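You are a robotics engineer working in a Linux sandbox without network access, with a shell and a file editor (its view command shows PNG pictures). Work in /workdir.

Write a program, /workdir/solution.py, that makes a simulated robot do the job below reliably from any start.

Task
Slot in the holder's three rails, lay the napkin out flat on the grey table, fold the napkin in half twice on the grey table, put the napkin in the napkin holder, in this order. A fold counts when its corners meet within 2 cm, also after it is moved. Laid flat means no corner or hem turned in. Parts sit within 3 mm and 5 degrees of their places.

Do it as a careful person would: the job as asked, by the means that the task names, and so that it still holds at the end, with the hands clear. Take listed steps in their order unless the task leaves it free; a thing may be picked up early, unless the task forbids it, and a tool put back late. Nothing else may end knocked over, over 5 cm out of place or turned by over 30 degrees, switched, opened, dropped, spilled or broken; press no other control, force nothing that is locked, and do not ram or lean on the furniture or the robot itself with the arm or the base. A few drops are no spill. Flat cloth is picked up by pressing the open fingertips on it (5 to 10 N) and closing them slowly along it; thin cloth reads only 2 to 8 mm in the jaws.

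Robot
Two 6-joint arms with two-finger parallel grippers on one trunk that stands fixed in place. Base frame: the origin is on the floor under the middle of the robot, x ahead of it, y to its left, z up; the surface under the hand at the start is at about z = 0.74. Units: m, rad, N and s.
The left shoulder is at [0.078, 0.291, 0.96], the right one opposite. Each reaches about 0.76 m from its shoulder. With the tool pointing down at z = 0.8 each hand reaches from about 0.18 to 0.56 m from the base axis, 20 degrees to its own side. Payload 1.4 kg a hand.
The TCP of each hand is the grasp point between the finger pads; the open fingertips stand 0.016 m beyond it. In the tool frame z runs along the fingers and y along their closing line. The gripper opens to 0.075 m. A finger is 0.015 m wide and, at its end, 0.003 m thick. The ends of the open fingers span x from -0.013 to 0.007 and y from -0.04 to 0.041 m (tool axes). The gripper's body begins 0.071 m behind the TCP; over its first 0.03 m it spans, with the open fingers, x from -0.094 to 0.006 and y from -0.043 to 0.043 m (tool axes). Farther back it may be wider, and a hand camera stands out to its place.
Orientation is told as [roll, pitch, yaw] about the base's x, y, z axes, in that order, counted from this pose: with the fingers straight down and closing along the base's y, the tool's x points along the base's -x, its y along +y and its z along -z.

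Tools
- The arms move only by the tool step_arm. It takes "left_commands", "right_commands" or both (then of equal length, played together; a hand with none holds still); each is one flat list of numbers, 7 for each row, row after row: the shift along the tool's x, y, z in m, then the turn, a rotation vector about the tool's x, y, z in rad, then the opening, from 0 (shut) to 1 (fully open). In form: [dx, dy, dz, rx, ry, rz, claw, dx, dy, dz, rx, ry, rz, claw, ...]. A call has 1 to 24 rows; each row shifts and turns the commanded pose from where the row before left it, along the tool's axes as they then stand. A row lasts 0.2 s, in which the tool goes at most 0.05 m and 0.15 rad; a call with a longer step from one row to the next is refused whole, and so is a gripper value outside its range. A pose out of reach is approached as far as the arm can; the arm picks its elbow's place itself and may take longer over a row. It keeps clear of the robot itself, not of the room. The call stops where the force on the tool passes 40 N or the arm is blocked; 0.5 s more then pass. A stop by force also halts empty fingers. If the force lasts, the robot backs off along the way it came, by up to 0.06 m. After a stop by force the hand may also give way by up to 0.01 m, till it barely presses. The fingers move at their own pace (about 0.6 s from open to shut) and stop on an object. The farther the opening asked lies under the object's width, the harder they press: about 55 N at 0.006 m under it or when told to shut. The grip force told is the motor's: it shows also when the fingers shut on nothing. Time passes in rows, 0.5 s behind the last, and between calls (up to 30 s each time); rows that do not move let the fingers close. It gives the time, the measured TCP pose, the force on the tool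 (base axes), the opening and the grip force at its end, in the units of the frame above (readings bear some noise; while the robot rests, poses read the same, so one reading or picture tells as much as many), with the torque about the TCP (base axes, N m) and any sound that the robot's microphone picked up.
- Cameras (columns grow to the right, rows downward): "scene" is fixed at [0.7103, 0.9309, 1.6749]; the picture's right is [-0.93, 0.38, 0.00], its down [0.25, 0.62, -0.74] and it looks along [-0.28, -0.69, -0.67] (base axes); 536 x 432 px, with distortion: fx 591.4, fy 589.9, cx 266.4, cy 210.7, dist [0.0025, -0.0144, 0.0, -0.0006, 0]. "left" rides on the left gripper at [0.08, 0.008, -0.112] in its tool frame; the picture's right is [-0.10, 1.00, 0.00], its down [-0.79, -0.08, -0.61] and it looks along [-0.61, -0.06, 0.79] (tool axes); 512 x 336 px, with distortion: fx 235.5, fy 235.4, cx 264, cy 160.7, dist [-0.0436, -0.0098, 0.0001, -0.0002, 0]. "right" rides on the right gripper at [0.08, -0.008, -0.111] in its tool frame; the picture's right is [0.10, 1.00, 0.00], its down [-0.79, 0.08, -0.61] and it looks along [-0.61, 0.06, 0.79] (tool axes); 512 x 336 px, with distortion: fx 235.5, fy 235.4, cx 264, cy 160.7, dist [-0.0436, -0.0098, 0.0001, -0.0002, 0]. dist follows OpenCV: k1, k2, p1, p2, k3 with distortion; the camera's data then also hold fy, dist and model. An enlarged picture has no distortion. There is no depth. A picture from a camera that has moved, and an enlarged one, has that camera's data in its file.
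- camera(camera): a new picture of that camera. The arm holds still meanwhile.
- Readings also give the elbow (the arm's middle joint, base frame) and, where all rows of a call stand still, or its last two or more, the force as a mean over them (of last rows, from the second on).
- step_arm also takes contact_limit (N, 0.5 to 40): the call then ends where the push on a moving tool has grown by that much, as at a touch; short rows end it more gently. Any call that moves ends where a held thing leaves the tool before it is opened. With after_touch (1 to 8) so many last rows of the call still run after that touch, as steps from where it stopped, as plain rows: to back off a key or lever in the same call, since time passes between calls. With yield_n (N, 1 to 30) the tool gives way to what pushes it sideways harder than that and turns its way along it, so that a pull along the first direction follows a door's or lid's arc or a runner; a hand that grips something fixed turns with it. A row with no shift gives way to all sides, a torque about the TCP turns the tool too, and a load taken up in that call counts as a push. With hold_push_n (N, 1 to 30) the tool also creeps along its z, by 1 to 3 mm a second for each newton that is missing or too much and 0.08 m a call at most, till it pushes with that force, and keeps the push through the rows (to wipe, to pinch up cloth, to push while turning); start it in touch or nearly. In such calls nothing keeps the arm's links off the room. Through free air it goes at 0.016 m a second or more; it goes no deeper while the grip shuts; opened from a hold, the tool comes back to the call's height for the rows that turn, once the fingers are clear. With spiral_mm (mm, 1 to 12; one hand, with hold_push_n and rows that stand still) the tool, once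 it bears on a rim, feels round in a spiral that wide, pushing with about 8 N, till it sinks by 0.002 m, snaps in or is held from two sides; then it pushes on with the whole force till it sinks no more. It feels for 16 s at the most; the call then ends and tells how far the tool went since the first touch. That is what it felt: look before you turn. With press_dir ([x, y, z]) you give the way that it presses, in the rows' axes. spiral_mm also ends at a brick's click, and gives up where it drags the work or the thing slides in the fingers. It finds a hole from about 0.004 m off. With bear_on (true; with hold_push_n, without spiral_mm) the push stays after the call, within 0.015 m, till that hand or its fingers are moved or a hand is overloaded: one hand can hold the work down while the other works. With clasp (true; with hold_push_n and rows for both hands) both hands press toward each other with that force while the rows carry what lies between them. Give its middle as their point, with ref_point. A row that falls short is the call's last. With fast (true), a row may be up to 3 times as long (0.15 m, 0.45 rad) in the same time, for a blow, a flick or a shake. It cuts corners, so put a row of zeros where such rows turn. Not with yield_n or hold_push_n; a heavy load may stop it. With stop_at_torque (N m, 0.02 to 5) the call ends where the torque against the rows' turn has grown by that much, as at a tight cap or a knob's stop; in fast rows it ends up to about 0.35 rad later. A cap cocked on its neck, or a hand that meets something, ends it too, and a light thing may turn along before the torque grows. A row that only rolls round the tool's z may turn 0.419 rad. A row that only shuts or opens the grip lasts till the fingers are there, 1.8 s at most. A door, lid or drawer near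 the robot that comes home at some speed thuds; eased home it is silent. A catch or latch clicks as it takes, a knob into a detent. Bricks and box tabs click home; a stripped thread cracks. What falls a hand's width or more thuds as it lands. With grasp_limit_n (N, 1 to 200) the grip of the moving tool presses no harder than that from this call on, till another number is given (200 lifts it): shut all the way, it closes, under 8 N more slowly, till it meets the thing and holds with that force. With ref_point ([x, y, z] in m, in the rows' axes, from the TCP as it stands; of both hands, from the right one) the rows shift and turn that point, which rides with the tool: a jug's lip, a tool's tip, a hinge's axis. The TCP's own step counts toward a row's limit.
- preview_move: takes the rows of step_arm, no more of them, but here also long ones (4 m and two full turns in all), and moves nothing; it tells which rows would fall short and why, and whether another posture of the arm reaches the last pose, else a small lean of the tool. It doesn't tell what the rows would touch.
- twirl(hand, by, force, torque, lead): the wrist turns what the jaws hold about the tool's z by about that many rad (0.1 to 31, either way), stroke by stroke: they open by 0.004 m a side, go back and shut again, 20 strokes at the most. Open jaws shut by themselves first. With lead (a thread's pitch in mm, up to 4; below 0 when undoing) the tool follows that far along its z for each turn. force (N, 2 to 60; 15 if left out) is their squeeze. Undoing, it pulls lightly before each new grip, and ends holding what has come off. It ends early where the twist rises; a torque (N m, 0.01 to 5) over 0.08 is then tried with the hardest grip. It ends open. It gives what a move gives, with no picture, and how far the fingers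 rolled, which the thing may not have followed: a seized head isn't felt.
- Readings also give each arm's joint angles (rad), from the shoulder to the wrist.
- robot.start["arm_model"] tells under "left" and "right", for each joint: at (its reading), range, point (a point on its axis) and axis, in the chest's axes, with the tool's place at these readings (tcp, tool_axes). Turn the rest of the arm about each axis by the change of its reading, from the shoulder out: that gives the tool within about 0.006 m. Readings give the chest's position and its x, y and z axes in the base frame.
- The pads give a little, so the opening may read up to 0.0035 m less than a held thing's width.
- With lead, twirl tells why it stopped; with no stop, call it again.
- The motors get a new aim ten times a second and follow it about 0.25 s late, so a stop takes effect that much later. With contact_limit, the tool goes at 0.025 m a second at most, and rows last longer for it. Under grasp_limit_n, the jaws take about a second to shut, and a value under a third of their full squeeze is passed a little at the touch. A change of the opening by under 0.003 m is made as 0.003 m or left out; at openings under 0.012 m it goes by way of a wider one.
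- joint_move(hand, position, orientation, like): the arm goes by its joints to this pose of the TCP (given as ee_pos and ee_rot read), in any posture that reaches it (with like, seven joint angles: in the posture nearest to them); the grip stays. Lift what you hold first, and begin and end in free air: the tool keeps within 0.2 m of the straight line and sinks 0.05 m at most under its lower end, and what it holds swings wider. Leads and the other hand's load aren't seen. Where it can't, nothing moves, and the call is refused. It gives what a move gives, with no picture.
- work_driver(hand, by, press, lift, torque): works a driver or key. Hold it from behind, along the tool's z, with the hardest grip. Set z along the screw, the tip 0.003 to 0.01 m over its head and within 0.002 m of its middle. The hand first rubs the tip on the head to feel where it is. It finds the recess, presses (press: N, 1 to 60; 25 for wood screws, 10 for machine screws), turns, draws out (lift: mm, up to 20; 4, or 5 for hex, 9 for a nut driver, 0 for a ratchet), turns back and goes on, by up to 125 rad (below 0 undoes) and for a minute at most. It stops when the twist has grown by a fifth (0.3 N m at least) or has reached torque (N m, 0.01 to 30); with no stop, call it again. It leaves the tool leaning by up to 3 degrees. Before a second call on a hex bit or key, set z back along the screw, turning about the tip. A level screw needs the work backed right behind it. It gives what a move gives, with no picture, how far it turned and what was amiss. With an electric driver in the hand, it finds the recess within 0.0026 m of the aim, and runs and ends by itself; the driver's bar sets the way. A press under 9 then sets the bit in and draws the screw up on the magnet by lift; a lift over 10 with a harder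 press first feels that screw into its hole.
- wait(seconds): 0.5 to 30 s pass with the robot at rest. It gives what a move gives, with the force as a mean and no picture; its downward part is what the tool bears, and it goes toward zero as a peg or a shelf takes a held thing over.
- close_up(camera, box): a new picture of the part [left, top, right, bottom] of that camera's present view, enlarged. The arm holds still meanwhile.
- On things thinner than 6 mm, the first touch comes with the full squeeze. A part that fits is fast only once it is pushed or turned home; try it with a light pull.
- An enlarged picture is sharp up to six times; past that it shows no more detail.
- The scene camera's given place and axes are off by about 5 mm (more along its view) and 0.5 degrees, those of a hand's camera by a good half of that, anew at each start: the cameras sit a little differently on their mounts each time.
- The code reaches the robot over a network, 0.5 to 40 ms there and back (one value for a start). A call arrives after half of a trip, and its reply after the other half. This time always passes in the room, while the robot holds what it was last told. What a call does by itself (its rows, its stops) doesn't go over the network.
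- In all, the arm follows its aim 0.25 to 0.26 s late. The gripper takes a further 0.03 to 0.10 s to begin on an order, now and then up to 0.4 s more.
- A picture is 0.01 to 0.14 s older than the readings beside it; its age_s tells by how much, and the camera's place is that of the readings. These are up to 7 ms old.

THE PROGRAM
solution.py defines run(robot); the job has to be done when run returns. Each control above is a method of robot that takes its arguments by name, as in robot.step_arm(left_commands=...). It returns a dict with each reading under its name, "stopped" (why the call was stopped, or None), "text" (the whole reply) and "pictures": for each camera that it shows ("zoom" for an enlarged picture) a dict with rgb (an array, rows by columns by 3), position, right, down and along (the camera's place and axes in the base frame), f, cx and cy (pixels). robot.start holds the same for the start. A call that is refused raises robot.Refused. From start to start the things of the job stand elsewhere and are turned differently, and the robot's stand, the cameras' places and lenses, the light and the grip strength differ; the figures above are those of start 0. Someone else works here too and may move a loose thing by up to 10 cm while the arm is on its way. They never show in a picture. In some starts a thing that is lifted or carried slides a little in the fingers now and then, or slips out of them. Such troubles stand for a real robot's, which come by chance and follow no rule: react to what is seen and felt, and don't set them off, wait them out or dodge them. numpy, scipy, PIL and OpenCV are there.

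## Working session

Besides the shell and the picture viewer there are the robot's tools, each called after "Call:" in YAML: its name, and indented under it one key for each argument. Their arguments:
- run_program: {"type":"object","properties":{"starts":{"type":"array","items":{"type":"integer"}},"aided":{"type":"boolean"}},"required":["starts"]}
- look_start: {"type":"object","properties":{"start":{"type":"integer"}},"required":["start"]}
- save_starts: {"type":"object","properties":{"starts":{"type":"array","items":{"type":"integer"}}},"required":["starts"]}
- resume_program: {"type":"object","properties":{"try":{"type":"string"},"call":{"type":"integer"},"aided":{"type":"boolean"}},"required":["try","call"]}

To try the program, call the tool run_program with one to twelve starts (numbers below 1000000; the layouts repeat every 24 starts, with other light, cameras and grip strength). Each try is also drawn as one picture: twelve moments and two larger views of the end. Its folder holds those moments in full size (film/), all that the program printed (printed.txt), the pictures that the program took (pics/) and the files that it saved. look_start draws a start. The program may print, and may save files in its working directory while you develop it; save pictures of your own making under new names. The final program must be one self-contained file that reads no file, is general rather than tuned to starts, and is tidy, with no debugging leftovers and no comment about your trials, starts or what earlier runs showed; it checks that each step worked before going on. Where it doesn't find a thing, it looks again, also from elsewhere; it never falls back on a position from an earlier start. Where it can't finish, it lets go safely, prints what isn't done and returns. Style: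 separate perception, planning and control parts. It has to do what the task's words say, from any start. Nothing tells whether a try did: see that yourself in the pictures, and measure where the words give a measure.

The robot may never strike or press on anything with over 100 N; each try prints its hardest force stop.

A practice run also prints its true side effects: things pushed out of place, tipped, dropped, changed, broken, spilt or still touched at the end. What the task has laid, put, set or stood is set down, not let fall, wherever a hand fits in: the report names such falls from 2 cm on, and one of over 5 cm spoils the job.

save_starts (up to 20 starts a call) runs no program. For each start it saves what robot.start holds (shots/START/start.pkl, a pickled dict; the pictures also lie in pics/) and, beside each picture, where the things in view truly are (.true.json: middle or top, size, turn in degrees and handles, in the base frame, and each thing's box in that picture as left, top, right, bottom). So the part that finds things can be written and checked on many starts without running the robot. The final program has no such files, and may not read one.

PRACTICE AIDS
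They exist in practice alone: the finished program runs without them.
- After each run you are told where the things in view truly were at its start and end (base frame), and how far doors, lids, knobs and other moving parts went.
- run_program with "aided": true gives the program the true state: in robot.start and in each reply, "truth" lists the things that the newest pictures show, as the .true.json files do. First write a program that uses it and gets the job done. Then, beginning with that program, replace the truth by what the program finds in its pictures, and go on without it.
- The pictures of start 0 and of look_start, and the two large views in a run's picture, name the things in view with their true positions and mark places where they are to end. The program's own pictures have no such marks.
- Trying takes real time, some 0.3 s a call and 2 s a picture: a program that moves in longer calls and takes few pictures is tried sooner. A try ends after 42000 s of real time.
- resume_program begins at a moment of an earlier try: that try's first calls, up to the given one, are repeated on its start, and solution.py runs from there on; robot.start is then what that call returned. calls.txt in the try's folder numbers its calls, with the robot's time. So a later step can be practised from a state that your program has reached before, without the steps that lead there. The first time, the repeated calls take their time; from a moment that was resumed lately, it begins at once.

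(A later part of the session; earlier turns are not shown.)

```bash
cd /workdir && cat parts/p70* parts/p72*
```

```text
# =============================================================================
# The job: looking round
# =============================================================================

class Bench:
    """The robot at the table: gets about, looks, and keeps track of the holder."""

    TRAVEL_Z = TABLE_Z + 0.11

    def __init__(self, robot):
        self.rig = Rig(robot)
        self.arms = list(self.rig.arms.values())
        self.calibration = None
        self.slotted = []

    @property
    def holder(self):
        return self.calibration.holder

    @property
    def keep_out(self):
        """The part of the table's plan beyond the holder, where other pink things stand."""
        return TABLE_CHART.points(TABLE_Z)[..., 1] > self.holder.p[1] + BASE_HALF

    def out_of_time(self):
        return self.rig.reply["time_s"] > PATIENCE

    def travel(self, goals, opening=None, settle=0.0):
        """Takes the arms to these poses, rising clear of the table first. An arm that gets stuck draws off and tries again."""
        for _ in range(3):
            rise = {arm: Way(arm.goal.shifted((self.TRAVEL_Z - arm.tip[2]) * UP)) for arm in goals
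                    if arm.tip[2] < self.TRAVEL_Z - 0.03}
            joints = {arm: arm.chain.solve(rise[arm].pose, arm.goal_q)[0] if arm in rise else arm.goal_q for arm in self.arms}
            idle = [arm for arm in self.arms if arm.tip[2] > self.TRAVEL_Z - 0.03 and arm.opening > 0]
            swings = [{arm: Way(pose, opening if arm in goals else None, swing=True) for arm, pose in stage.items()}
                      for stage in plan_route(joints, goals, idle)]
            done = self.rig.move(*([rise] if rise else []), *swings, speed=0.04, free=False)
            if done or all(arm.pose.gap(pose)[0] < 0.03 and arm.pose.gap(pose)[1] < 0.2 for arm, pose in goals.items()):
                break
            log('  STUCK')  #DEV
            for arm in goals:
                room = at_height([0.36, 0.25 * arm.side], max(arm.tip[2], self.TRAVEL_Z))
                self.rig.go(arm, arm.goal.shifted(0.06 * unit(room - arm.tip)), free=False)
        for arm in goals:
            self.rig.renew(arm)
        if settle:
            self.rig.settle(list(goals), settle)

    def rest(self, arms, place=rest_pose):
        away = {arm: pose for arm, pose in zip(arms, map(place, arms)) if norm(pose.p - arm.pose.p) > 0.03}
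        if away:
            self.travel(away)

    def sight_holder(self, arm, view, anew=False):
        """Measures the holder in a hand's picture; anew, it may have been moved. Gives its pose in that picture, or None."""
        guess, score = spot_holder(view, self.holder)
        if score < 0.1:
            return None
        seen, agree, spread = fit_holder(view, guess, np.r_[[0.02] * 3, [0.08] * 3],
                                         rails=[guess @ place for place in self.slotted], pearls=PEARLS if anew else ())
        log(f'  holder {arm.name} score {score:.2f} agree {agree}', len(DEBUG.get('pearls', ())))  #DEV
        if agree < (50 if anew else 90):
            return None
        if anew:
            self.calibration.forget_holder(seen)
        self.calibration.add_holder(arm, view, seen, spread)
        return seen

    def look_at_holder(self, arm, yaw=0.0):
        """Finds the holder again. Gives a picture of the whole of it, and its pose in that picture."""
        for turn in yaw + np.array([0.0, 0.0, 0.3, -0.3, 0.6]):
            pose = view_pose(arm, self.holder.p - 0.04 * direction(turn), turn, 0.36, 0.55)
            if pose is not None:
                self.travel({arm: pose}, JAW_TRAVEL)
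                view, before = self.rig.look(arm.name), self.holder
                seen = self.sight_holder(arm, view, anew=True)
                if seen is not None and norm(self.holder.p - before.p) < 0.025:
                    return view, seen
        raise Halt("the holder was lost from sight")

    def find_holder(self):
        """Finds the holder, and learns from pictures of it where the hands truly are."""
        DEV['tag'] = 'cal'  #DEV
        self.rest(self.arms)
        holder, score = max((spot_holder(self.rig.look(camera)) for camera in ("scene",) + HANDS), key=lambda s: s[1])
        if score < 0.15:
            raise Halt("the holder was not found")
        self.calibration = Calibration(self.arms, holder)
        for arm in (self.rig.right, self.rig.left):
            views = []
            for turn, height in ((0.0, 0.36), (1.3, 0.34), (0.7, 0.25), (-0.7, 0.25), (-1.4, 0.34)):
                pose = view_pose(arm, self.holder.p, heading(outward(arm, self.holder.p)) + turn * arm.side, height)
                if pose is not None:
                    self.travel({arm: pose})
                    views.append(self.rig.look(arm.name))
                    self.sight_holder(arm, views[-1])
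            self.calibration.add_fingertips(arm, views)
            if arm is self.rig.right:
                self.rest([arm])
        log('CAL', (self.calibration.state * 1000).round(0))  #DEV
        self.place_scene_camera()

    def clear_view(self, points):
        """Takes the arms out of the scene camera's view of these points."""
        self.rest(self.arms, lambda arm: out_of_sight(arm, self.rig.scene.pose.p, points))

    def place_scene_camera(self):
        """Learns from the holder where the scene camera truly is."""
        self.clear_view(self.holder @ box_corners(np.zeros(3), (BASE_HALF, BASE_HALF, 0.0)))
        view = self.rig.look("scene")
        guess, score = spot_holder(view, self.holder)
        seen, agree, _ = fit_holder(view, guess, np.r_[[0.02] * 3, [0.009] * 3], reaches=(4, 3, 2))
        log(f'SCENE score {score:.2f} agree {agree}', (seen.error_to(self.holder) * 1000).round())  #DEV
        if agree > 80 and norm(seen.p - self.holder.p) < 0.05:
            self.rig.scene_error = self.holder @ seen.inverse()

    def sight_of(self, view, z):
        """What a picture shows of cloth at this height, clear of the holder's posts and rails."""
        rail = np.vstack([box_corners(np.zeros(3), RAIL_HALF * [part, 1, 1]) for part in (0.2, 0.6, 1.0)])
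        view.mark_hulls(self.holder, POSTS + [place @ rail for place in self.slotted], 0.0)
        return Sight(view, z)

    def sheet_in(self, view, place, half):
        """The napkin as a sheet of about these half sizes that is turned most like this place, or None."""
        layers = np.prod(SPREAD / half)
        sheet = measure_sheet(self.sight_of(view, place.p[2] + 0.002 * layers), half, place.yaw, self.keep_out)
        napkin_truth(f'check{layers:.0f}'); fold_truth(f'GAPS{layers:.0f}')  #DEV
        if sheet: f = sheet.faults; log('SHEET', (sheet.frame.p[:2] * 1000).round(), round(sheet.frame.yaw, 2), (sheet.half * 2000).round(), 'rim', np.sort(f[np.isfinite(f)] * 1000)[::-1][:5].round(), 'unseen', np.isnan(f).sum(), 'place', (place.p[:2] * 1000).round(), round(place.yaw, 2))  #DEV
        return sheet

    def look_over(self, arm, sheet, yaw, z):
        """The sheet, which stands so high, as this arm's camera sees it from above. None if it is not there."""
        pose = view_pose(arm, sheet.frame.p - (sheet.half[1] - 0.08) * direction(yaw), yaw, 0.3, 0.25)
        if pose is None:
            return sheet
        self.travel({arm: pose}, JAW_TRAVEL)
        DEV['tag'] = 'over'  #DEV
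        seen = sheet.measured(self.sight_of(self.rig.look(arm.name), z))
        if seen: log('  over', arm.name, ((sheet.frame.inverse() @ seen.frame).p * 1000).round(1), round(seen.frame.yaw - sheet.frame.yaw, 3), (seen.half * 2000).round(), (seen.faults[:4] * 1000).round())  #DEV
        return seen if seen is not None and norm(seen.frame.p - sheet.frame.p) < 0.04 else None

    def see_sheet(self, place, half):
        """The napkin about this place on the table as a sheet, or None. A hand looks at a corner that the scene camera can't see."""
        self.clear_view(Sheet(place, half + 0.02).rim)
        DEV['tag'] = 'z-check'  #DEV
        sheet = self.sheet_in(self.rig.zoom(place.p, half[0] + 0.085), place, half)
        if sheet is not None and sheet.has_size(half) and len(sheet.ragged(half)) == 0:
            hidden = sheet.rim[np.isnan(sheet.faults) & Sheet.CORNERS] - sheet.frame.p
            for arm in [arm for arm in self.arms if (arm.side * hidden[:, 1] > 0).any()]:
                seen = self.look_over(arm, sheet, -0.7 * arm.side, TABLE_Z + 0.003)
                sheet.faults = np.where(np.isnan(sheet.faults), (seen or sheet).faults, sheet.faults)
        return sheet

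    def gap_at(self, arm, view, sheet, side, z):
        """How far apart the layers end at this side of the hems of a quarter that lies so high."""
        corner = flat_pose(at_height(sheet.at(1, side), z), sheet.frame.yaw + side * np.pi / 4)
        return corner_gap(self.rig.zoom(corner @ [-0.014, 0.0, 0.0], 0.05, arm.name, view), corner)

    def check_quarter(self, arm, place, yaw, within):
        """The quarter about this place, if it lies neatly and its corners meet within so much; else None.

        The hand looks toward yaw at the open corner, from above and, for hidden layers, from low down, where gaps show wider."""
        sheet = Sheet(place, QUARTERED)
        for target, height, slant, most in ((0.6, 0.3, 0.3, within), (0.87, 0.17, 1.2, CORNERS_NEAR)):
            pose = view_pose(arm, sheet.at(target, -target), yaw, height, slant)
            if pose is None:
                return None
            self.travel({arm: pose}, JAW_TRAVEL)
            DEV['tag'] = tag = 'w-' + ('holder' if place.p[2] > TABLE_Z + .004 else 'table') + ('-top' if slant < 1 else '-low')  #DEV
            view = self.rig.look(arm.name)
            if sheet.faults is None:
                sheet = self.sheet_in(view, place, QUARTERED)
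                if sheet is None or not sheet.has_size(QUARTERED) or len(sheet.ragged(QUARTERED)):
                    return None
                DEV['tag'] = 'c' + tag[1:]  #DEV
                if self.gap_at(arm, view, sheet, 1, place.p[2]) > CORNERS_NEAR:
                    log('GAP ends 99 true 0')  #DEV
                    return None
            DEV['tag'] = 's' + tag[1:]  #DEV
            gap = self.gap_at(arm, view, sheet, -1, place.p[2])
            c = corners_true(); log('GAP', tag[2:], round(1000 * min(gap, 1)), 'true', c is not None and round(1000 * np.linalg.norm(c[:, None] - c, axis=-1).max()))  #DEV
            if gap > most:
                return None
        return Sheet(sheet.frame, QUARTERED)

    def find_napkin(self, near):
        """Surveys the table round this place, then the holder, and then the table's far end."""
        for place in (near, self.holder.p - [0.05, 0.08, 0.0], near - [0.0, 0.25, 0.0]):
            napkin = self.survey(place)
            if napkin is not None and napkin.found:
                return napkin
        raise Halt("the napkin was not found")

    def survey(self, near):
        """Looks at the napkin from both sides, and again where part of it was not seen."""
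        rig, sights, napkin = self.rig, [], None
        goals = {arm: view_pose(arm, near + [0.0, 0.1 * arm.side, 0.0], -arm.side * np.pi / 2, 0.36, 0.5)
                 for arm in self.arms}
        for _ in range(5):
            goals = {arm: pose for arm, pose in goals.items() if pose is not None}
            if not goals:
                break
            self.travel(goals, JAW_TRAVEL)
            sights += [Sight(rig.look(arm.name)) for arm in goals]
            napkin = Napkin(sights, self.keep_out)
            if not napkin.found or len(napkin.unseen) < 40:
                break
            gap = napkin.unseen[np.linalg.norm(napkin.unseen - napkin.unseen.mean(axis=0), axis=1).argmin()]
            arm = rig.left if gap[1] > 0.05 else rig.right
            self.rest([rig.other(arm)])
            goals = {arm: view_pose(arm, gap, heading(outward(arm, gap)), 0.35)}
        return napkin


# =============================================================================
# The job: handling cloth
# =============================================================================

def tilted(pose, angle):
    """The pose with one finger lowered and the other raised."""
    return pose.turned(angle * unit(np.cross(pose.R[:, 1], UP)), pose @ FINGERTIP)


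class ClothHands:
    """Pinches, lifts and lays the napkin."""

    PRESS = 8.0
    HOLDS = 0.0006

    def __init__(self, bench):
        self.bench, self.rig, self.drifts = bench, bench.rig, {}

    def holding(self):
        return [arm for arm in self.bench.arms if arm.opening == 0 and arm.width > self.HOLDS]

    def touch_down(self, poses):
        """Lowers the fingertips from just over the table onto it. Gives the poses at the height where they stand."""
        for depth in (0.006, 0.014):
            down = {arm: Way(pose.shifted(-depth * UP)) for arm, pose in poses.items()
                    if depth < 0.01 or arm.miss[2] > -0.003}
            if down and not self.rig.move(down, speed=0.006, free=False):
                break
        for arm in poses:
            arm.stay()
        return {arm: tip_pose(arm.tip, pose.R) for arm, pose in poses.items()}

    def rock(self, standing, on_table=()):
        """Presses the standing fingertips down, and rocks them till both bear."""
        self.rig.move(*[{arm: Way(tilted(pose, 0.01 * part), push=-self.PRESS * UP) for arm, pose in standing.items()}
                        for part in (1.0, 1.1, -1.0, -1.1, 0.0, 0.1)], speed=0.05, free=False)
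        for arm in standing:
            log('  pressed', arm.name, ((arm.tip - standing[arm] @ FINGERTIP) * 1000).round(1), 'tilt %.1f' % np.degrees(arm.pose.R[2, 1]))  #DEV
            if arm in on_table:
                self.bench.calibration.add_touch(arm, TABLE_Z + 0.001)
            arm.stay()
            arm.lead[:3] = 0.0

    def pinch(self, poses, opening, on_table=(), within=np.inf):
        """Presses the open fingertips on the cloth, within so much of their places, and shuts them. Gives the arms that hold none.

        drifts then tells how far each hand was drawn toward the finger that bore harder."""
        rig = self.rig
        if not rig.move({arm: Way(pose.shifted(0.015 * UP), opening) for arm, pose in poses.items()}, speed=0.025, settle=0.002):
            self.withdraw(poses)
            return list(poses)
        standing = self.touch_down(poses)
        slips = {arm: at_height(standing[arm].p - pose.p, 0.0) for arm, pose in poses.items()}
        log('  slips', {a.name: (s @ poses[a].R[:, 1] * 1000).round(1) for a, s in slips.items()})  #DEV
        if any(abs(slips[arm] @ pose.R[:, 1]) > within for arm, pose in poses.items()):
            rig.move({arm: Way(arm.goal.shifted(0.012 * UP)) for arm in poses}, speed=0.012)
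            rig.move({arm: Way(pose.shifted(0.015 * UP - slips[arm])) for arm, pose in poses.items()}, speed=0.025, settle=0.002)
            standing = self.touch_down({arm: pose.shifted(-slips[arm]) for arm, pose in poses.items()})
            log('  slips', {a.name: ((standing[a].p - p.p) @ p.R[:, 1] * 1000).round(1) for a, p in poses.items()})  #DEV
        self.rock(standing, on_table)
        ends, tips = {arm: arm.goal for arm in poses}, {arm: arm.tip for arm in poses}
        for press in self.PRESS * np.array([0.9, 0.4, 0.1, -0.1]):
            done = rig.move({arm: Way(end, 0.0, -press * UP) for arm, end in ends.items()},
                            *[{arm: Way(push=-(press - less) * UP) for arm in poses} for less in (0.4, 0.8)],
                            speed=0.009, free=False)
            if done and all(arm.squeeze > 30 or arm.width < self.HOLDS for arm in poses):
                break
        self.drifts = {arm: (arm.tip - tip) @ arm.pose.R[:, 1] for arm, tip in tips.items()}
        rig.move({arm: Way(arm.goal.shifted(0.012 * UP)) for arm in poses}, speed=0.012)
        peep(rig, 'shut', poses)  #DEV
        log('  widths', {a.name: a.width for a in poses}, opening, 'drifts', [round(1000 * float(d), 1) for d in self.drifts.values()])  #DEV
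        return [arm for arm in poses if arm not in self.holding()]

    def unpinch(self, arms, opening):
        """Undoes a pinch: the fingertips press the cloth flat again as they open."""
        self.rig.move({arm: Way(arm.goal.shifted(-0.012 * UP), push=-4.0 * UP) for arm in arms},
                      {arm: Way(opening=opening, push=-4.2 * UP) for arm in arms}, speed=0.009, free=False)
        self.withdraw(arms)

    def withdraw(self, arms):
        for arm in arms:
            arm.stay()
        self.rig.move({arm: Way(arm.goal.shifted(0.015 * UP)) for arm in arms},
                      {arm: Way(backed_off(arm.goal.shifted(0.04 * UP), 0.04)) for arm in arms}, speed=0.025)

    def let_go(self, arms, opening=0.04):
        self.rig.move({arm: Way(arm.goal.shifted(0.001 * UP), opening) for arm in arms},
                      *[{arm: Way(arm.goal.shifted(rise * UP)) for arm in arms} for rise in (0.002, 0.004)], speed=0.025)
        self.withdraw(arms)

    def put_down(self):
        """Lowers what the hands still hold to the table, and lets go of it."""
        arms = self.holding()
        if arms:
            drop = min(arm.tip[2] - TABLE_Z - 0.01 - 0.02 * abs(arm.pose.R[2, 1]) for arm in arms)
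            low = {arm: arm.goal.shifted(-drop * UP) for arm in arms}
            self.rig.move({arm: Way(pose) for arm, pose in low.items()}, speed=0.015, free=False)
            self.rig.move({arm: Way(opening=0.04) for arm in arms}, {arm: Way(backed_off(arm.goal, 0.07)) for arm in arms}, speed=0.015, free=False)

    def bear_on(self, poses):
        self.rig.move({arm: Way(pose.shifted(0.015 * UP)) for arm, pose in poses.items()}, speed=0.025, settle=0.003)
        self.rock(self.touch_down(poses))

    def press_along(self, *strokes):
        """Presses the open fingertips on the cloth, and takes it along through strokes, each a list of poses for each arm.

        The hands go from one stroke to the next in turn, so that one of them always holds the cloth down."""
        for number, paths in enumerate(strokes):
            firsts = {arm: poses[0] for arm, poses in paths.items()}
            if number == 0:
                self.bench.travel({arm: hovering(pose) for arm, pose in firsts.items()}, 0.06)
                self.bear_on(firsts)
            else:
                for arm, pose in firsts.items():
                    self.rig.move({arm: Way(arm.goal.shifted(0.025 * UP))}, {arm: Way(pose.shifted(0.03 * UP))}, speed=0.025, free=False)
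                    self.bear_on({arm: pose})
            slips = {arm: arm.tip - pose @ FINGERTIP for arm, pose in firsts.items()}
            self.rig.move(*[{arm: Way(pose.shifted(slips[arm]), push=-6.0 * UP) for arm, pose in zip(paths, poses)}
                            for poses in list(zip(*paths.values()))[1:]], speed=0.012, free=False)
            if len(paths) > 1: zoom(self.rig, 'z-comb', [.37, -.13, .74], .25)  #DEV
            if len(strokes) > 1 and number == 0 and 'release' in DEV: self.withdraw(paths); self.rig.robot.wait(seconds=2); zoom(self.rig, 'z-comb-free', [.37, -.13, .74], .25)  #DEV
        self.withdraw(strokes[-1])

    def slide(self, spots, motion):
        """Slides the cloth by a motion, with one hand on one of these spots. Tells whether a hand could."""
        paths = plan_slide(self.bench.arms, spots, motion, self.bench.holder)
        log('SLIDE', paths and [(a.name, (p[0] @ FINGERTIP).round(3), (p[-1] @ FINGERTIP).round(3), round(motion.yaw, 2)) for a, p in paths.items()])  #DEV
        if paths:
            self.bench.rest([arm for arm in self.bench.arms if arm not in paths])
            self.press_along(paths)
        return bool(paths)

    @staticmethod
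    def abreast(yaws, middle, across, span, tilt=0.0):
        """The leg that holds the hands so far apart about a middle; across points to the left hand.

        tilt leans the fingers away from the robot. They lean toward each other as the span and the arms' reach need it."""
        leg = {}
        for arm, yaw in yaws.items():
            tip = middle + arm.side * span / 2 * across
            lean = np.clip(max(4 * (0.28 - span), 9 * (norm((tip - arm.chain.base)[:2]) - 0.485)), 0.0, 0.6)
            leg[arm] = Way(tip_pose(tip, rot(-tilt * across) @ tool_axes(yaw, -arm.side * lean * across)))
        return leg

    def stretch(self, yaws, middle, across, span, most):
        """Draws the hands apart till the cloth between them is taut. Gives that span."""
        left, right = self.rig.left, self.rig.right
        reached = (left.tip - right.tip) @ across
        while span < most and len(self.holding()) == 2:
            span, before = min(span + 0.015, most), reached
            self.rig.move(self.abreast(yaws, middle, across, span), speed=0.015, free=False)
            reached = (left.tip - right.tip) @ across
            log(f'  stretch {span:.3f} reached {reached:.3f}', left.width, right.width)  #DEV
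            if reached < span - 0.014 or reached < min(span - 0.006, before + 0.008):
                return reached - 0.004
        return span
```

```bash
cd /workdir && cat parts/p74*; python st.py '123_*'
```

```text
class Spreader:
    """Lays the napkin out flat: takes two corners, lets it hang from them and draws it down on the table.

    The pinched hem lands turned in. It is slid over the table's edge, where it falls open, and drawn back."""

    HANG, FREE = 0.32, NAPKIN_SIDE - Grip.CREST - 0.031
    ACROSS = direction(np.pi / 2)
    TRIANGLE = ((0.365, 0.28, 0.8), (0.245, 0.21, 0.6), (0.165, 0.16, 0.3), (0.08, 0.08, -0.1), (0.0, 0.012, -0.5))
    ONE_LAYER = 0.00235

    def __init__(self, bench):
        self.bench, self.rig, self.hands = bench, bench.rig, ClothHands(bench)
        self.shun, self.slides, self.combs, self.turns = [], 0, 0, 0

    def lay_flat(self, corners=(), anew=False):
        """Gives the napkin as a sheet, once it lies flat. Of a folded one, corners lists where it is open. Anew, it is taken up in any case."""
        bench, best, stale = self.bench, 0.0, 0
        self.shun, self.combs, self.turns, self.slides = [(corner, -5.0) for corner in corners], 2, 0, 0
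        for number in itertools.count():
            if bench.out_of_time():
                raise Halt("the napkin is not laid out, folded and put in the holder")
            sheet = None if anew and number == 0 else bench.see_sheet(Pose(self.middle), SPREAD)
            if sheet is not None and self.square(sheet):
                continue
            if sheet is not None and sheet.is_neat(SPREAD):
                checkpoint(bench, f'flat_{DEV["calls"]}'); log('FLAT')  #DEV
                return Sheet(sheet.frame, SPREAD)
            DEV['tag'] = f'survey{number}'  #DEV
            napkin = bench.find_napkin(self.middle)
            checkpoint(bench, f'round_{DEV["calls"]}')  #DEV
            share = napkin.area / NAPKIN_SIDE ** 2
            log(f'AREA {share:.2f}')  #DEV
            if self.take_out(napkin, number) or self.comb(napkin) or share > 0.85 and self.turn(sheet):
                continue
            if share < 0.6 or stale > (2 if best < 0.88 else 6):
                self.unfurl(napkin)
                best, stale = 0.0, 0
            elif self.take_hem(napkin):
                best, stale = (share, 0) if share > best + 0.04 else (best, stale + 1)
            if self.hands.holding():
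                log('TOW')  #DEV
                self.tow(max(self.hands.holding(), key=lambda arm: arm.width))

    def take_out(self, napkin, number):
        """Tows a napkin that lies in the holder out onto the table. Tells whether it lay there."""
        bench, arm, holder = self.bench, self.rig.left, self.bench.holder
        if np.abs(holder.inverse() @ napkin.centre)[:2].max() > BASE_HALF - 0.02:
            return False
        spot = np.clip(holder.inverse() @ napkin.spots(direction(-2.36 + 1.2 * np.sin(2 * number)))[0], -0.065, 0.065)
        raised = pinch_pose(arm, holder @ at_height(spot, POST_TOP), heading(outward(arm, holder.p)), 0.8, holder)[0]
        log('TAKEOUT', spot, raised is not None)  #DEV
        if raised is None:
            return False
        pose = raised.shifted((BASE_TOP - POST_TOP) * UP)
        bench.rest([self.rig.right])
        bench.travel({arm: hovering(pose)}, Grip.NARROW)
        if not self.hands.pinch({arm: pose}, Grip.NARROW + 0.01 * (number % 2)):
            self.rig.go(arm, arm.goal.shifted(0.14 * UP), speed=0.02, free=False)
            self.tow(arm)
        return True

    def comb(self, napkin):
        """Opens the hem of a napkin that was just laid, or draws in what then still hangs over the edge. Tells whether it did."""
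        comb, strokes = Comb(self.bench.arms, napkin, self.bench.holder), None
        if comb.spread and self.combs == 0:
            strokes = comb.push_and_pull(self.middle)
        elif comb.spread and self.combs == 1 and comb.nears.min() < comb.edge + 0.005:
            strokes = [comb.pull(self.middle)]
        self.combs += 1
        if not strokes or not all(strokes):
            return False
        self.hands.press_along(*strokes)
        return True

    def square(self, sheet):
        """Slides a spread sheet that lies askew, or is neat but out of place, to its place. Tells whether it did."""
        astray = abs(sheet.frame.yaw) > 0.27 or sheet.is_neat(SPREAD) and norm(sheet.frame.p - self.middle) > 0.05
        if not astray or not sheet.is_spread() or self.slides > 1:
            return False
        strokes = plan_turn(self.bench.arms, [sheet.frame, flat_pose(self.middle, -0.15 * sheet.frame.yaw)], self.bench.holder)
        log('SLIDE-SQUARE', bool(strokes))  #DEV
        if strokes:
            self.hands.press_along(*strokes)
            self.slides += 1
        return bool(strokes)

    def turn(self, sheet):
        """Gives a spread sheet a quarter turn that brings a flap toward the table's edge, to be opened there. Tells whether it did.

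        A flap that has been over the edge is folded upward: then the far hem is to be taken, which turns the sheet over."""
        if sheet is None or not sheet.is_spread(0.13):
            return False
        flaps = sheet.frame.inverse() @ sheet.ragged(SPREAD)
        far = flaps[flaps[:, 0] > -0.1]
        if abs(self.turns) == 3 or len(far) == 0 and sheet.has_size(SPREAD):
            self.shun += [(sheet.at(-1, side), 4.0) for side in (-1, 1)]
            log('FLIP')  #DEV
            return False
        way = np.sign(self.turns) or (-1 if far[:, 1].sum() < 0 else 1)
        frames = [sheet.frame, flat_pose(self.middle - 0.04 * self.ACROSS, way * np.pi / 4), flat_pose(self.middle, way * 1.65)]
        strokes = plan_turn(self.bench.arms, frames, self.bench.holder)
        log('TURN', way, bool(strokes))  #DEV
        if strokes:
            self.hands.press_along(*strokes)
            self.turns, self.combs, self.slides = self.turns + way, 0, 0
        return bool(strokes)

    @property
    def near(self):
        """How far ahead the near hem is to lie, for the left hand to reach the far one."""
        x, y, _ = self.bench.holder.p
        return max(np.interp(y, (0.15, 0.2), (0.22, 0.245)), x - TABLE_BEFORE + 0.008)

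    @property
    def last(self):
        """How far ahead the hands end when they lay the napkin down."""
        return max(self.bench.holder.p[0] - TABLE_BEFORE + 0.035, NEAREST_X)

    @property
    def middle(self):
        return self.place(self.near + NAPKIN_SIDE / 2, 0.0)

    def place(self, x, height, width=NAPKIN_SIDE):
        """The middle of a hem that lies across the table, beside the holder."""
        return np.array([x, min(self.bench.holder.p[1] - BASE_HALF - 0.04, 0.04) - max(width, NAPKIN_SIDE) / 2, TABLE_Z + height])

    def aim(self, grips):
        """Hovers over the grips and finds their tips again from close by. Tells whether the cloth is still there."""
        self.bench.travel({grip.arm: hovering(grip.pose) for grip in grips}, JAW_TRAVEL)
        DEV['tag'] = 'hover'  #DEV
        for grip in grips:
            sight = Sight(self.rig.look(grip.arm.name))
            region = np.linalg.norm(TABLE_CHART.points(TABLE_Z) - grip.point, axis=-1) < 0.06
            near = [corner for corner in sight.corners(region)
                    if norm(corner.point - grip.corner.point) < 0.04 and corner.inward @ grip.corner.inward > 0.6]
            corner = min(near, key=lambda c: c.flaw + 50 * norm(c.point - grip.corner.point), default=None)
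            if corner is not None and corner.flaw < 3.5:
                log('  re-aim', grip.arm.name, ((corner.point - grip.corner.point) * 1000).round(), f'{grip.corner.flaw:.1f} -> {corner.flaw:.1f}')  #DEV
                corner.flaw = min(corner.flaw, grip.corner.flaw)
                grip.corner = corner
            if not grip.place(sight.cloth | ~sight.known & region, self.bench.holder):
                return False
        return True

    def take(self, grips):
        """Pinches the cloth at the grips. Gives those that hold it."""
        empty = grips
        for tilt in (0.0, 0.02, -0.02):
            if not empty or not self.aim(empty):
                break
            arms = self.hands.pinch({grip.arm: tilted(grip.pose, tilt) for grip in empty}, grips[0].opening,
                                    [grip.arm for grip in empty if grip.corner.flaw < 1.8])
            empty = [grip for grip in empty if grip.arm in arms]
        if empty: log('TAKE failed')  #DEV
        self.shun += [(grip.corner.point, 1.5) for grip in empty]
        return [grip for grip in grips if grip not in empty]

    def tow(self, arm):
        """Lets the napkin hang from one hand and lays it down across the table."""
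        first, last = self.place(0.42, self.HANG) + 0.1 * self.ACROSS, self.place(0.42, 0.015) - 0.2 * self.ACROSS
        if arm is self.rig.left:
            first[1], last[1] = max(last[1], -0.22), first[1] + 0.03
        yaw = np.clip(tool_yaw(arm.goal), *np.sort([-1.6 * arm.side, 0.6 * arm.side]))
        self.rig.go(self.rig.other(arm), opening=JAW_TRAVEL)
        self.bench.rest([self.rig.other(arm)])
        self.bench.travel({arm: carry_pose(first, yaw)})
        self.rig.go(arm, carry_pose(last, yaw), speed=0.03)
        self.hands.let_go([arm], 0.04)

    def hang(self, yaws):
        """Lifts both hands and turns them to these yaws, till the cloth hangs across between them. Draws it taut, and gives that span."""
        rig, hands, top = self.rig, self.hands, self.place(self.last + 0.285, self.HANG)
        begin = {arm: tool_yaw(arm.goal) for arm in yaws}
        line, middle = rig.left.tip - rig.right.tip, at_height((rig.left.tip + rig.right.tip) / 2, TABLE_Z + 0.12)
        span = min(norm(line) - 0.005, 0.33)
        rig.move({arm: Way(arm.goal.shifted(0.08 * UP)) for arm in yaws},
                 *[hands.abreast({arm: begin[arm] + part * (yaws[arm] - begin[arm]) for arm in yaws}, middle + part * (top - middle),
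                                 direction(heading(line) + part * wrap(np.pi / 2 - heading(line))), span + part * max(0.0, 0.18 - span))
                   for part in (0.25, 0.5, 0.75, 1.0)], speed=0.03)
        span = hands.stretch(yaws, top, self.ACROSS, max(span, 0.18), 0.4)
        zoom(rig, 'z-hang', top - 0.15 * UP, 0.2); log(f'HANG span {span:.3f} yaws {np.round(list(yaws.values()), 2)}')  #DEV
        return span

    def draw_down(self, yaws, span, stations):
        """Takes both hands through stations: how far before their last one, how high, and the tilt. Tells whether they keep the napkin."""
        if len(self.hands.holding()) == 2:
            self.rig.move(*[self.hands.abreast(yaws, self.place(self.last + x, height, span + 0.025), self.ACROSS, span, tilt)
                            for x, height, tilt in stations], speed=0.025, free=False)
        return len(self.hands.holding()) == 2

    def lay(self, yaws):
        """Hangs the napkin up between the hands, draws it down on the table toward the robot, and lets go of it.

        A bunch, of which little trails on the table, might slip over the edge: that is set down well before it."""
        self.shun, self.combs, self.turns, self.slides = [], 0, 0, 0
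        span = self.hang(yaws)
        descent = np.linspace((self.FREE - 0.03, self.FREE - 0.015, 0.56), (0.0, 0.012, -0.5), 5)
        if not self.draw_down(yaws, span, [(0.365, self.FREE + 0.04, 0.8), (0.365, self.FREE + 0.02, 0.8), *descent[:3]]):
            return
        DEV['tag'] = 'trail'  #DEV
        napkin = Napkin([Sight(self.rig.look(hand)) for hand in HANDS], self.bench.keep_out)
        trailing = napkin.found and napkin.area * (napkin.points[:, 0] > self.last + 0.2).mean()
        log(f'LYING {trailing:.3f}')  #DEV
        if self.draw_down(yaws, span, descent[3:] if trailing > 0.008 else [(0.11, 0.015, 0.0)]):
            self.hands.let_go(list(yaws))

    def take_hem(self, napkin):
        """Takes the napkin up by the likeliest hem and lays it down again. False if it has only slid that hem nearer."""
        bench, holder = self.bench, self.bench.holder
        hems = likely_hems(napkin, self.shun)
        cost, grips = choose_grips(napkin, hems, bench.arms, holder)
        log('  hems', [(round(c, 1), a.point[:2].round(2).tolist(), b.point[:2].round(2).tolist()) for c, a, b in hems[:3]], round(cost, 1))  #DEV
        if hems and cost > hems[0][0] + 1.2 and self.slides < 2:
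            motion = bring_within_reach(napkin, *hems[0][1:], holder)
            if self.hands.slide(napkin.spots(unit(motion @ napkin.centre - napkin.centre)), motion):
                self.shun, self.slides = [(motion @ place, cost) for place, cost in self.shun], self.slides + 1
                return False
        if grips: log('GRIPS', [(g.corner.point[:2].round(3).tolist(), round(g.corner.flaw, 1), round(float(g.cost), 2)) for g in grips], f"toward{'f' * bool(np.cross(grips[1].point - grips[0].point, napkin.centre - grips[0].point)[2] < 0)}{'*' * hold_hem(grips)}:{corner_ids(grips)}")  #DEV
        held, self.slides = self.take(grips), 0
        if len(held) == 2:
            self.lay({grip.arm: grip.yaw for grip in held})
        elif held:
            self.hands.unpinch([held[0].arm], Grip.WIDE)
        return True

    def glance(self, arm, target, yaw):
        """The napkin as this hand's camera sees it from over the target."""
        self.bench.travel({arm: view_pose(arm, target, yaw, 0.33, 0.4) or rest_pose(arm)}, JAW_TRAVEL)
        DEV['tag'] = 'glance-' + arm.name  #DEV
        return Napkin([Sight(self.rig.look(arm.name))], self.bench.keep_out)

    def take_edge(self, napkin):
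        """Pinches a single layer, if it can, with the right hand where that reaches the napkin. Gives the grip that holds, or None."""
        grips = choose_edge(napkin, self.rig.right, self.bench.holder, self.shun) or choose_edge(napkin, self.rig.left, self.bench.holder, self.shun)
        if grips is None:
            raise Halt("the napkin lies out of reach")
        self.bench.rest([self.rig.other(grips[0].arm)])
        for grip in grips:
            log('GRIPS', [(g.corner.point[:2].round(3).tolist(), round(g.corner.flaw, 1), round(float(g.cost), 2)) for g in [grip]], f"U:{corner_ids([grip])}")  #DEV
            if self.take([grip]):
                if grip.arm.width < self.ONE_LAYER or grip is grips[-1]:
                    return grip
                self.hands.unpinch([grip.arm], Grip.NARROW)
        return None

    def take_far_end(self, yaw):
        """The right hand lets the napkin hang and draws it down in a line. Tells whether the left one then takes the end that hung lowest."""
        holder, (left, right) = self.bench.holder, self.bench.arms
        foot = np.array([self.last + 0.12, min(holder.p[1] - 0.16, 0.06), TABLE_Z])
        self.rig.go(right, right.goal.shifted(0.1 * UP))
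        self.bench.travel({right: dangling(right, foot + 0.42 * UP, yaw)})
        zoom(self.rig, 'z-dangle', foot + 0.2 * UP, 0.25)  #DEV
        self.rig.go(right, carry_pose(foot + [0.0, -0.35, 0.09], yaw), speed=0.025, free=False)
        if not self.hands.holding():
            return False
        napkin = self.glance(left, foot - 0.12 * self.ACROSS, -1.2)
        grips = choose_end(napkin, left, right, holder) if napkin.found else []
        log('CATCH', corner_ids(grips) or 'none')  #DEV
        return bool(self.take(grips))

    def unfurl(self, napkin):
        """Gets hold of a hem however the napkin lies, and lays it down by that.

        Whatever it hangs from, its lowest point is a corner. Held up by both, its lowest point is a corner next to that one.
        That lands on top, and so comes up untwisted, if the corner by the first grip points away from the robot."""
        bench, holder, (left, right) = self.bench, self.bench.holder, self.bench.arms
        grip = self.take_edge(napkin)
        if grip is None or grip.arm is left:
            return
        self.shun, yaws = [], {left: -np.pi / 2, right: grip.yaw_ahead}
        if not self.take_far_end(yaws[right]) or not self.draw_down(yaws, self.hang(yaws) - 0.015, self.TRIANGLE):
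            return
        self.hands.let_go([right])
        self.rig.go(left, leaning_off(left, holder), speed=0.02)
        napkin = self.glance(right, self.place(self.last + 0.17, 0.0), 1.2)
        grips = choose_apex(napkin, right, left, holder) if napkin.found else []
        log('APEX', f"{np.linalg.norm(corners_true() - left.tip, axis=1).argmin() if corners_true() is not None else ''}{corner_ids(grips)}")  #DEV
        if self.take(grips) and left in self.hands.holding():
            self.lay(yaws | {right: grips[0].yaw})
241:  >.33 | U:- c0 a01 >.81 | COMB >.97 | >.94 | COMB >.97 | Tf*:21 >.69 | COMB >.0 | >.99 | >.97 | COMB >.98 | >.93 | COMB >.99 | Tf*:12 >.77 | COMB >.0 | FLAT@1571 pinchLR FOLD1 True m28 m29 FOLD2 False >.27 | U:- U:2 c3 TOW >.26 | U:- c1 TAKE TOW >.43 | U:a cnone TOW >.28 | U:0 c3 a3 TOW >.38 | U:b c3 a30 >.78 | COMB >.96 | FLAT@3278 pinchLR FOLD1 True m11 FOLD2 True >.25 | SLIDE >.25 | SLIDE >.25 | >.25 | t12/20 t12/20 >.25 | >.25 | t12/21 t13/21 >.24 | h5/6 h11/6 DONE [4111]
243:  >.36 | U:- ca a01 >.59 | COMB >.86 | >.85 | COMB >.98 | FLAT@923 pinchLR FOLD1 True m5 FOLD2 True >.27 | SLIDE >.27 | SLIDE >.26 | >.26 | t5/22 t6/22 >.26 | h18/18 >.26 | h17/18 h17/18 DONE [1545]
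245:  >.3 | U:- c0 a01 >.6 | COMB >.77 | Tf*:32 >.8 | COMB >.99 | >.95 | COMB >.98 | FLAT@1002 pinchLR FOLD1 True m16 FOLD2 True >.27 | SLIDE >.27 | SLIDE >.26 | SLIDE >.26 | >.26 | t8/30 t13/30 >.28 | h21/25 >.28 | h16/25 h23/25 DONE [1646]
247:  >.34 | U:- c1 TAKE TOW >.44 | U:- c0 a01 !other >.32 | U:- U:a c2 a2 TOW >.29 | U:- U:0 c2 a23 !other >.35 | U:a cc a2b >.73 | COMB >.98 | >.98 | COMB >.97 | FLAT@1983 pinchLR FOLD1 True m5 FOLD2 True >.28 | SLIDE >.27 | SLIDE >.27 | >.27 | PUT False >.27 | U:- c2 a21 !other >.47 | U:- c2 a21 !other >.43 | U:a c2 a21 !other >.6 | COMB >.94 | >.96 | COMB >.96 | FLAT@3529 pinchLR FOLD1 True m35 m31 m31 FOLD2 False >.27 | U:- U:2 watchdog [4478]
249:  >.35 | U:- c1 a10 >.47 | U:a c1 a12 >.67 | COMB >.83 | >.82 | COMB >.98 | FLAT@1101 pinchLR FOLD1 True m13 FOLD2 True >.27 | SLIDE >.27 | SLIDE >.27 | >.27 | t13/13 t14/13 >.27 | h12/14 h22/14 DONE [1766]
250:  >.33 | U:d c1 a1 TOW >.26 | U:- cnone TOW >.23 | U:- U:b c- a2 TOW >.26 | U:b cc a2 TOW >.26 | U:0 U:- cnone TOW >.22 | U:- ca a13 >.28 | U:b U:0 c2 a23 !other >.75 | COMB >.96 | >.93 | COMB >.98 | >.87 | COMB >.94 | >.9 | COMB >.96 | FLAT@2922 pinchLR FOLD1 True [3139]
251:  >.27 | U:- U:3 c1 a10 >.83 | COMB >.97 | FLAT@676 pinchLR FOLD1 True m5 FOLD2 True >.26 | SLIDE >.26 | SLIDE >.26 | >.26 | e99/0 PUT False >.26 | U:- c0 a01 >.38 | U:- c0 a01 >.4 | U:b c0 a03 >.74 | COMB >.96 | >.94 | COMB >.97 | Tf*:23 TAKE >.95 | >.86 | COMB >.96 | >.94 | COMB >.99 | FLAT@2813 pinchLR FOLD1 True m5 FOLD2 True >.26 | SLIDE >.26 | SLIDE >.26 | >.26 | t5/31 t9/31 >.25 | h5/12 h12/12 DONE [3348]
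253:  >.33 | U:- c0 a01 >.68 | COMB >.93 | >.94 | COMB >.99 | >.92 | COMB >.99 | FLAT@1019 pinchLR FOLD1 True m15 FOLD2 True >.32 | SLIDE >.33 | SLIDE >.33 | >.33 | PUT False >.33 | U:- cnone TOW >.29 | U:- U:1 c3 TOW >.45 | U:d c1 a12 >.36 | U:c cb a0b >.22 | U:- c3 a32 >.59 | Tf*:01 >.38 | U:- ca a01 >.23 | U:b c0 a03 >.53 | COMB >.76 | SLIDE >.77 | Tf*:b2 >.6 | COMB !other >.86 | >.84 | COMB >.97 | >.96 | COMB watchdog [4498]
255:  >.3 | U:b c0 a0- >.39 | U:- c0 a01 >.7 | COMB >.98 | >.98 | >.89 | COMB >.95 | >.9 | COMB >.98 | FLAT@1353 pinchLR FOLD1 True m5 FOLD2 True >.27 | SLIDE >.27 | SLIDE >.27 | >.27 | e99/0 PUT False >.27 | U:- cd a32 >.76 | COMB >.93 | >.93 | >.79 | COMB >.94 | SLIDE-SQUARE >.93 | >.94 | >.84 | COMB >.95 | >.94 | >.84 | COMB >.98 | SLIDE >.96 | Tf*:30 >.8 | COMB >.99 | >.98 | FLAT@3166 pinchLR FOLD1 True FOLD2 False >.52 | U:- c3 a32 >.53 | COMB >.7 | SLIDE >.66 | Tf*:-1 >.58 | COMB >.73 | >.72 | Tf*:d2 >.63 | COMB watchdog [4500]
257:  >.35 | U:- c0 a01 >.64 | T:0b >.37 | U:- c0 a03 >.54 | U:- c0 a1d >.31 | U:- c0 a01 >.71 | COMB >.94 | >.93 | COMB >.97 | FLAT@2071 pinchLR FOLD1 True m45 m46 FOLD2 False >.27 | U:- c0 a01 >.69 | COMB >.95 | >.92 | COMB >.97 | >.9 | COMB >.98 | >.93 | COMB >.97 | FLAT@3314 pinchLR FOLD1 True m9 FOLD2 True >.26 | SLIDE >.26 | SLIDE >.26 | >.26 | t9/24 t8/24 >.26 | >.26 | t8/24 t8/24 >.24 | h6/14 h31/14 >.24 | h6/14 h24/14 PUT False >.24 | TAKEOUT >.32 | U:b ca watchdog [4494]
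259:  >.33 | U:- ca a01 >.72 | COMB >.99 | >.98 | COMB >.99 | FLAT@811 pinchLR FOLD1 True m5 FOLD2 True >.26 | SLIDE >.26 | SLIDE >.26 | >.26 | e99/0 PUT False >.26 | U:- c0 a01 >.26 | U:d U:a cnone TOW >.26 | U:- c3 a31 >.26 | U:a c1 a1 TOW >.33 | U:c cb a13 >.28 | U:d U:2 ca a03 >.24 | U:- c0 a03 >.39 | U:- c0 a0d >.35 | U:- c- watchdog [4498]
263:  >.31 | U:a c1 a12 >.71 | COMB >.97 | FLAT@662 pinchLR FOLD1 True m5 FOLD2 True >.26 | SLIDE >.26 | SLIDE >.26 | >.26 | t7/13 t7/13 >.26 | h26/32 >.26 | h26/32 PUT False >.26 | TAKEOUT >.22 | U:- c0 a30 >.74 | COMB >.98 | FLAT@1820 pinchLR FOLD1 True m5 FOLD2 True >.26 | SLIDE >.27 | SLIDE >.27 | >.27 | t5/21 t7/21 >.27 | h5/34 h6/34 DONE [2349]
```

```bash
cd /workdir && cat f5.py | head -50; ls runs | sed 's/_.*//' | sort -u | tail -15 | tr '\n' ' '; grep -H "GAP holder" runs/1[12]*/log.txt | sed 's/runs\///; s/\/log.txt:/ /' | awk '{printf "%s %s %s/%s | ", $1, $(NF-3), $(NF-2), $NF} END {print ""}' | sed 's/holder-//g; s/_start/:/g'
```

```text
# offsets of L2,L3,L4 from L1 toward the crease at land / under / inside; lengths of the outline in the holder
from lib import *
import re,ast,io,contextlib
class R: start=None; Refused=Exception
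def g(l): return np.array(ast.literal_eval(re.search(r'(\[\[.*\]\])',l)[1]))
f=lambda v:'%4d%4d%4d'%tuple(v)
print('     land x      | under x    | tow        | inside x   | inside y   | w   crease,hem from centre; L(side), L(mid), L(ends)')
for run in sum([sorted(glob.glob('runs/'+x)) for x in sys.argv[1].split(',')],[]):
    for part in open(run+'/log.txt').read().split('FOLD1 True')[1:]:
        H={};N={}
        for l in part.splitlines():
            if l.startswith('HEM '): H.setdefault(l.split()[1],g(l)); H['last'+l.split()[1]]=g(l)
            if l.startswith('NAPKIN '): N[l.split()[1]]=g(l)
            if l.startswith(('PUT','DONE')): break
        if 'z-inside' not in N or 'at0.065' not in H: continue
        b=H['before'][:4]; o=np.argsort(b[:,0]); near,far=o[:2],o[2:]
        z=(H['aside'][near,2]+H['at'][near,2]-H['at0.065'][near,2]-H['land'][near,2]-H['left'][near,2]); L1,L2=near[np.argsort(z)]
        L3=[i for i in far if (i-L2)%2==1][0]; L4=[i for i in far if i!=L3][0]; I=[L2,L3,L4]
        r=lambda c,k,s=1:s*(c[I,k]-c[L1,k])
        i=re.search(r'pic (\d+) left w-holder-top',part); ex=''
        if i:
          with contextlib.redirect_stdout(io.StringIO()):
            DEV['file']=io.StringIO()
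            bb,_=restore(Bench,R,sorted(glob.glob(run+'/ck_quarter*'))[0]); d=load(f'{run}/rec/{int(i[1]):03d}.pkl')
            inside=bb.holder@flat_pose([0,0,BASE_TOP],-np.pi/2); s=bb.sheet_in(d['view'],inside,QUARTERED)
          if s:
            P=s.frame.inverse()@s.outline_in(bb.sight_of(d['view'],inside.p[2]+.008))
            for lo,hi in((-.07,-.04),(-.02,.02),(.04,.07)):
                Q=P[(P[:,1]>lo)&(P[:,1]<hi),0]; ex+=' %4.0f'%((np.median(Q[Q>0])-np.median(Q[Q<0]))*1000 if (Q>0).any() and (Q<0).any() else np.nan)
        print(run[-3:],f(r(H['lastleft'],0)),'|',f(r(H['lastunder'],0,-1)),'|',f(r(N['z-tow'],1)),'|',f(r(N['z-inside'],1)),'|',f(r(N['z-inside'],0,-1)),'|',re.findall(r'scooped (\S+)',part)[-1][4:],ex)
109 110 111 112 113 114 115 116 117 118 119 120 121 122 123 114:170 top 6/6 | 114:170 low 11/6 | 114:172 top 5/9 | 114:172 low 5/9 | 114:173 top 7/8 | 114:173 low 6/8 | 114:174 top 48/50 | 114:175 top 6/7 | 114:175 low 10/7 | 114:177 top 7/11 | 114:177 low 12/11 | 122:224 top 6/10 | 122:224 low 16/10 | 122:230 top 5/6 | 122:230 low 7/6 | 122:234 top 6/11 | 122:234 low 20/11 | 122:236 top 6/9 | 122:236 low 13/9 | 123:241 top 5/6 | 123:241 low 11/6 | 123:243 top 18/18 | 123:243 top 17/18 | 123:243 low 17/18 | 123:245 top 21/25 | 123:245 top 16/25 | 123:245 low 23/25 | 123:249 top 12/14 | 123:249 low 22/14 | 123:251 top 5/12 | 123:251 low 12/12 | 123:257 top 6/14 | 123:257 low 31/14 | 123:257 top 6/14 | 123:257 low 24/14 | 123:263 top 26/32 | 123:263 top 26/32 | 123:263 top 5/34 | 123:263 low 6/34 | 
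```

```bash
cd /workdir && cat sv.py | head -40; python sv.py '123_start263' left s-holder,w-holder 4 0.7 - 2>&1 | tail -3
```

```text
# python sv.py run cam tagprefix cols scale [crop l,t,r,b] [slice]
from lib import *
import re
ims=[]; os.system('rm -f view/a.png')
for run in sum([sorted(glob.glob('runs/'+g)) for g in sys.argv[1].split(',')],[]):
  for cam in sys.argv[2].split(','):
    L=[m for m in re.findall(r'  pic (\d+) (\w+) (\S+)',open(run+'/log.txt').read()) if m[1]==cam and any(m[2].startswith(t) for t in sys.argv[3].split(','))]
    for n,c,t in eval('L[%s]'%(sys.argv[7] if len(sys.argv)>7 else ':')):
        d=pickle.load(open(f'{run}/rec/{int(n):03d}.pkl','rb')); im=cv2.imdecode(d['pic']['rgb'],1); sc=float(sys.argv[5])
        if c=='scene': im=cv2.resize(im,(512,412))[38:374]
        if len(sys.argv)>6 and sys.argv[6]!='-': l,t0,r,bm=eval(sys.argv[6]); im=im[t0:bm,l:r]
        im=cv2.resize(im,None,fx=sc,fy=sc,interpolation=cv2.INTER_AREA if sc<1 else cv2.INTER_CUBIC); text(im,f"{run.split('start')[-1]}:{n} {t}"); ims.append(im)
grid(ims,'view/a.png',int(sys.argv[4])); print(len(ims))
8
```

View /workdir/view/a.png

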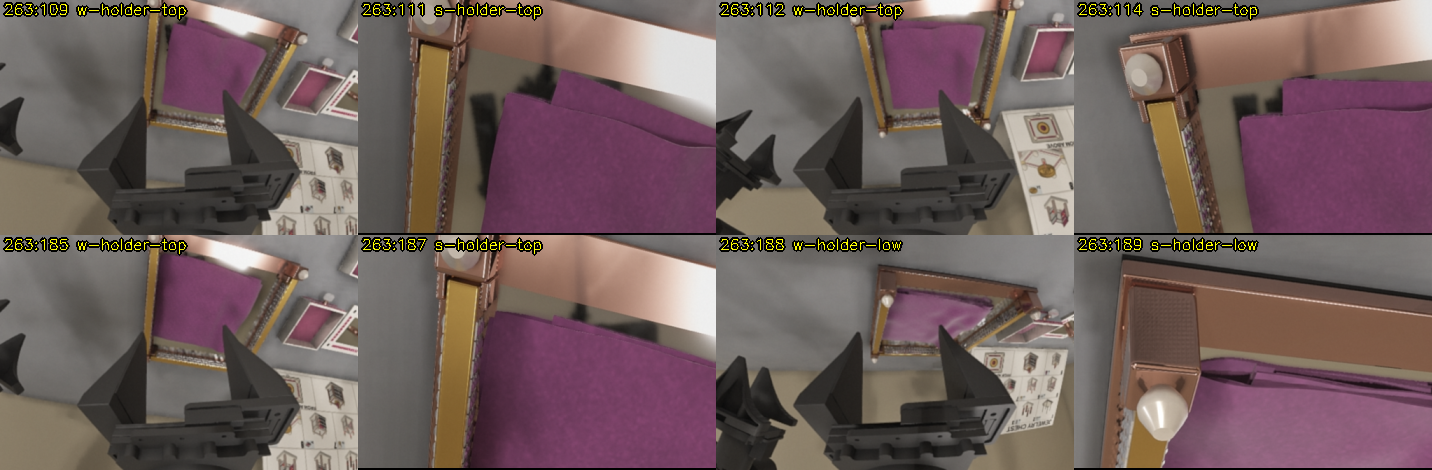

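```bash
cd /workdir && python f5.py '11[0-9]_*,12[0-3]_*' 2>&1 | tail -40
```

```text
     land x      | under x    | tow        | inside x   | inside y   | w   crease,hem from centre; L(side), L(mid), L(ends)
146    4  -3   5 |    4  -4   6 |    3  -3   6 |   -2  -4   0 |   -1  -6  -3 | 28   172  171  nan
148    3  -6  11 |    4  -6  10 |    0 -10   7 |   -1 -10   0 |    0  -6  -4 | 3   173  172  nan
153   -6  -9  -5 |   -6  -9  -5 |   -5  -7  -3 |   -4  -4  -3 |    2   2   2 | 29   167  170  nan
155   -2  -9  11 |   -3  -8  14 |   -4  -8  17 |   -7  -8   7 |   -4 -11   1 | 27   178  171  nan
154   -1  11   2 |   -9  15   4 |   -9  18   6 |   -5   8   4 |  -15  10   6 | 28   170  170  167
156   15  -7 -10 |   15  -2  -7 |   20   3  -5 |   20   6  -1 |   -6   3   1 | 27   166  163  nan
160    0   0 -24 |   -2  -1 -27 |   -1  -2 -31 |    0  -5 -31 |   -1  -6 -35 | 26   176  177  nan
161    7 -15  -9 |    5 -11  -3 |    6  -4   4 |   -7  -7  -2 |    0   1   3 | 29   122  170  nan
162  -14   2 -21 |  -14   6 -18 |   -9  14 -12 |   -1  10  -6 |    2  12   1 | 29   171  168  nan
162    7   6  -1 |    6   5  -1 |    7   6  -1 |    6   3   1 |    1   1  -1 | 29   167  166  nan
164   -4 -17  -1 |   -5 -15   2 |   -5  -9   8 |  -15 -16  -4 |   -3  -4   5 | 25   173  168  nan
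165   -1  11   0 |   -1  13   3 |   -1  17   6 |   -1  23  17 |    0   7   7 | 27   168  167  nan
170   -4  -5 -14 |   -4  -1 -10 |   -5   1  -9 |   -1  -3  -5 |    0   1  -1 | 28   169  168  nan
172    0   9  -4 |    0   9  -4 |    2   9  -4 |    4   5  -2 |    2  -2  -5 | 29   172  171  nan
173    1 -15  -8 |   -1 -10  -2 |    2  -1   7 |   -2  -2   3 |   -2  -1   4 | 26   168  166  nan
174   11 -20  -2 |   14 -15   4 |   15 -18   6 |   15 -13   3 |   -4 -46   1 | 28   168  172  nan
175    3   7   0 |   -4   8  -1 |    1   9   0 |    3   4   2 |   -3   1  -5 | 28   172  169  nan
177    2 -12  -6 |    3 -10  -3 |    4  -6   1 |    0  -6  -4 |    0  -9  -4 | 26   166  166  nan
224   -2  -4   4 |   -1  -2   7 |   -3  -5   5 |   -5  -6  -2 |    2  -4   0 | 31   172  170  nan
230    7   8   0 |    8  10   2 |    7  10   3 |    5   6   1 |    1   1   2 | 3   170  167  nan
232   -2  -6   8 |   -3 -10  -3 |    1   0   5 |   -3 -12-193 |    9  13 -63 | 25   178  175   95
234    1  -2   7 |    4  -2   7 |   -3  -8   3 |   -5  -8   0 |    0  -1  -1 | 23   168  170  nan
236   -8 -11  -3 |   -8  -9   0 |  -10  -9   0 |   -8  -7  -2 |   -2  -1   0 | 28   168  169  nan
238   45 -39 -10 |   64 -20  20 |   46 -36  29 |   46 -29  17 |  -96 -90   9 | 31   169  175  nan
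241   -5  10   1 |   -8  11   1 |   -5  13   3 |   -2   1   1 |    3   5   4 | 22   172  164  nan
243    5   1  21 |    4  -1  20 |   -6 -11  11 |   -8 -13  -5 |   -7 -12 -10 | 25   170  169  nan
245   13  -4  -1 |   15   2   0 |   14   9   2 |   12   5 -10 |   -3   3 -13 | 25   174  173  nan
249    4   3  -2 |    4   5   0 |    2  11   5 |    3   7   5 |   -2  10   8 | 27   166  166  nan
251   -1   3  29 |   -2   3  27 |   -4   1  24 |   -3   2   7 |   -4  -1  -1 | 26   172  169  nan
257    6   6  18 |    4   5  17 |    8   9  21 |   -2  -3   5 |   -3  -1   0 | 25   163  168  nan
263   -2   0   9 |   -2   0  10 |    0   7  16 |    2  22  28 |    1  14  15 | 29   169  166  nan
263   -1  11  20 |   -1  10  20 |   -1  17  27 |   -2  24  31 |   -2   4   4 | 32   nan  171  nan
```

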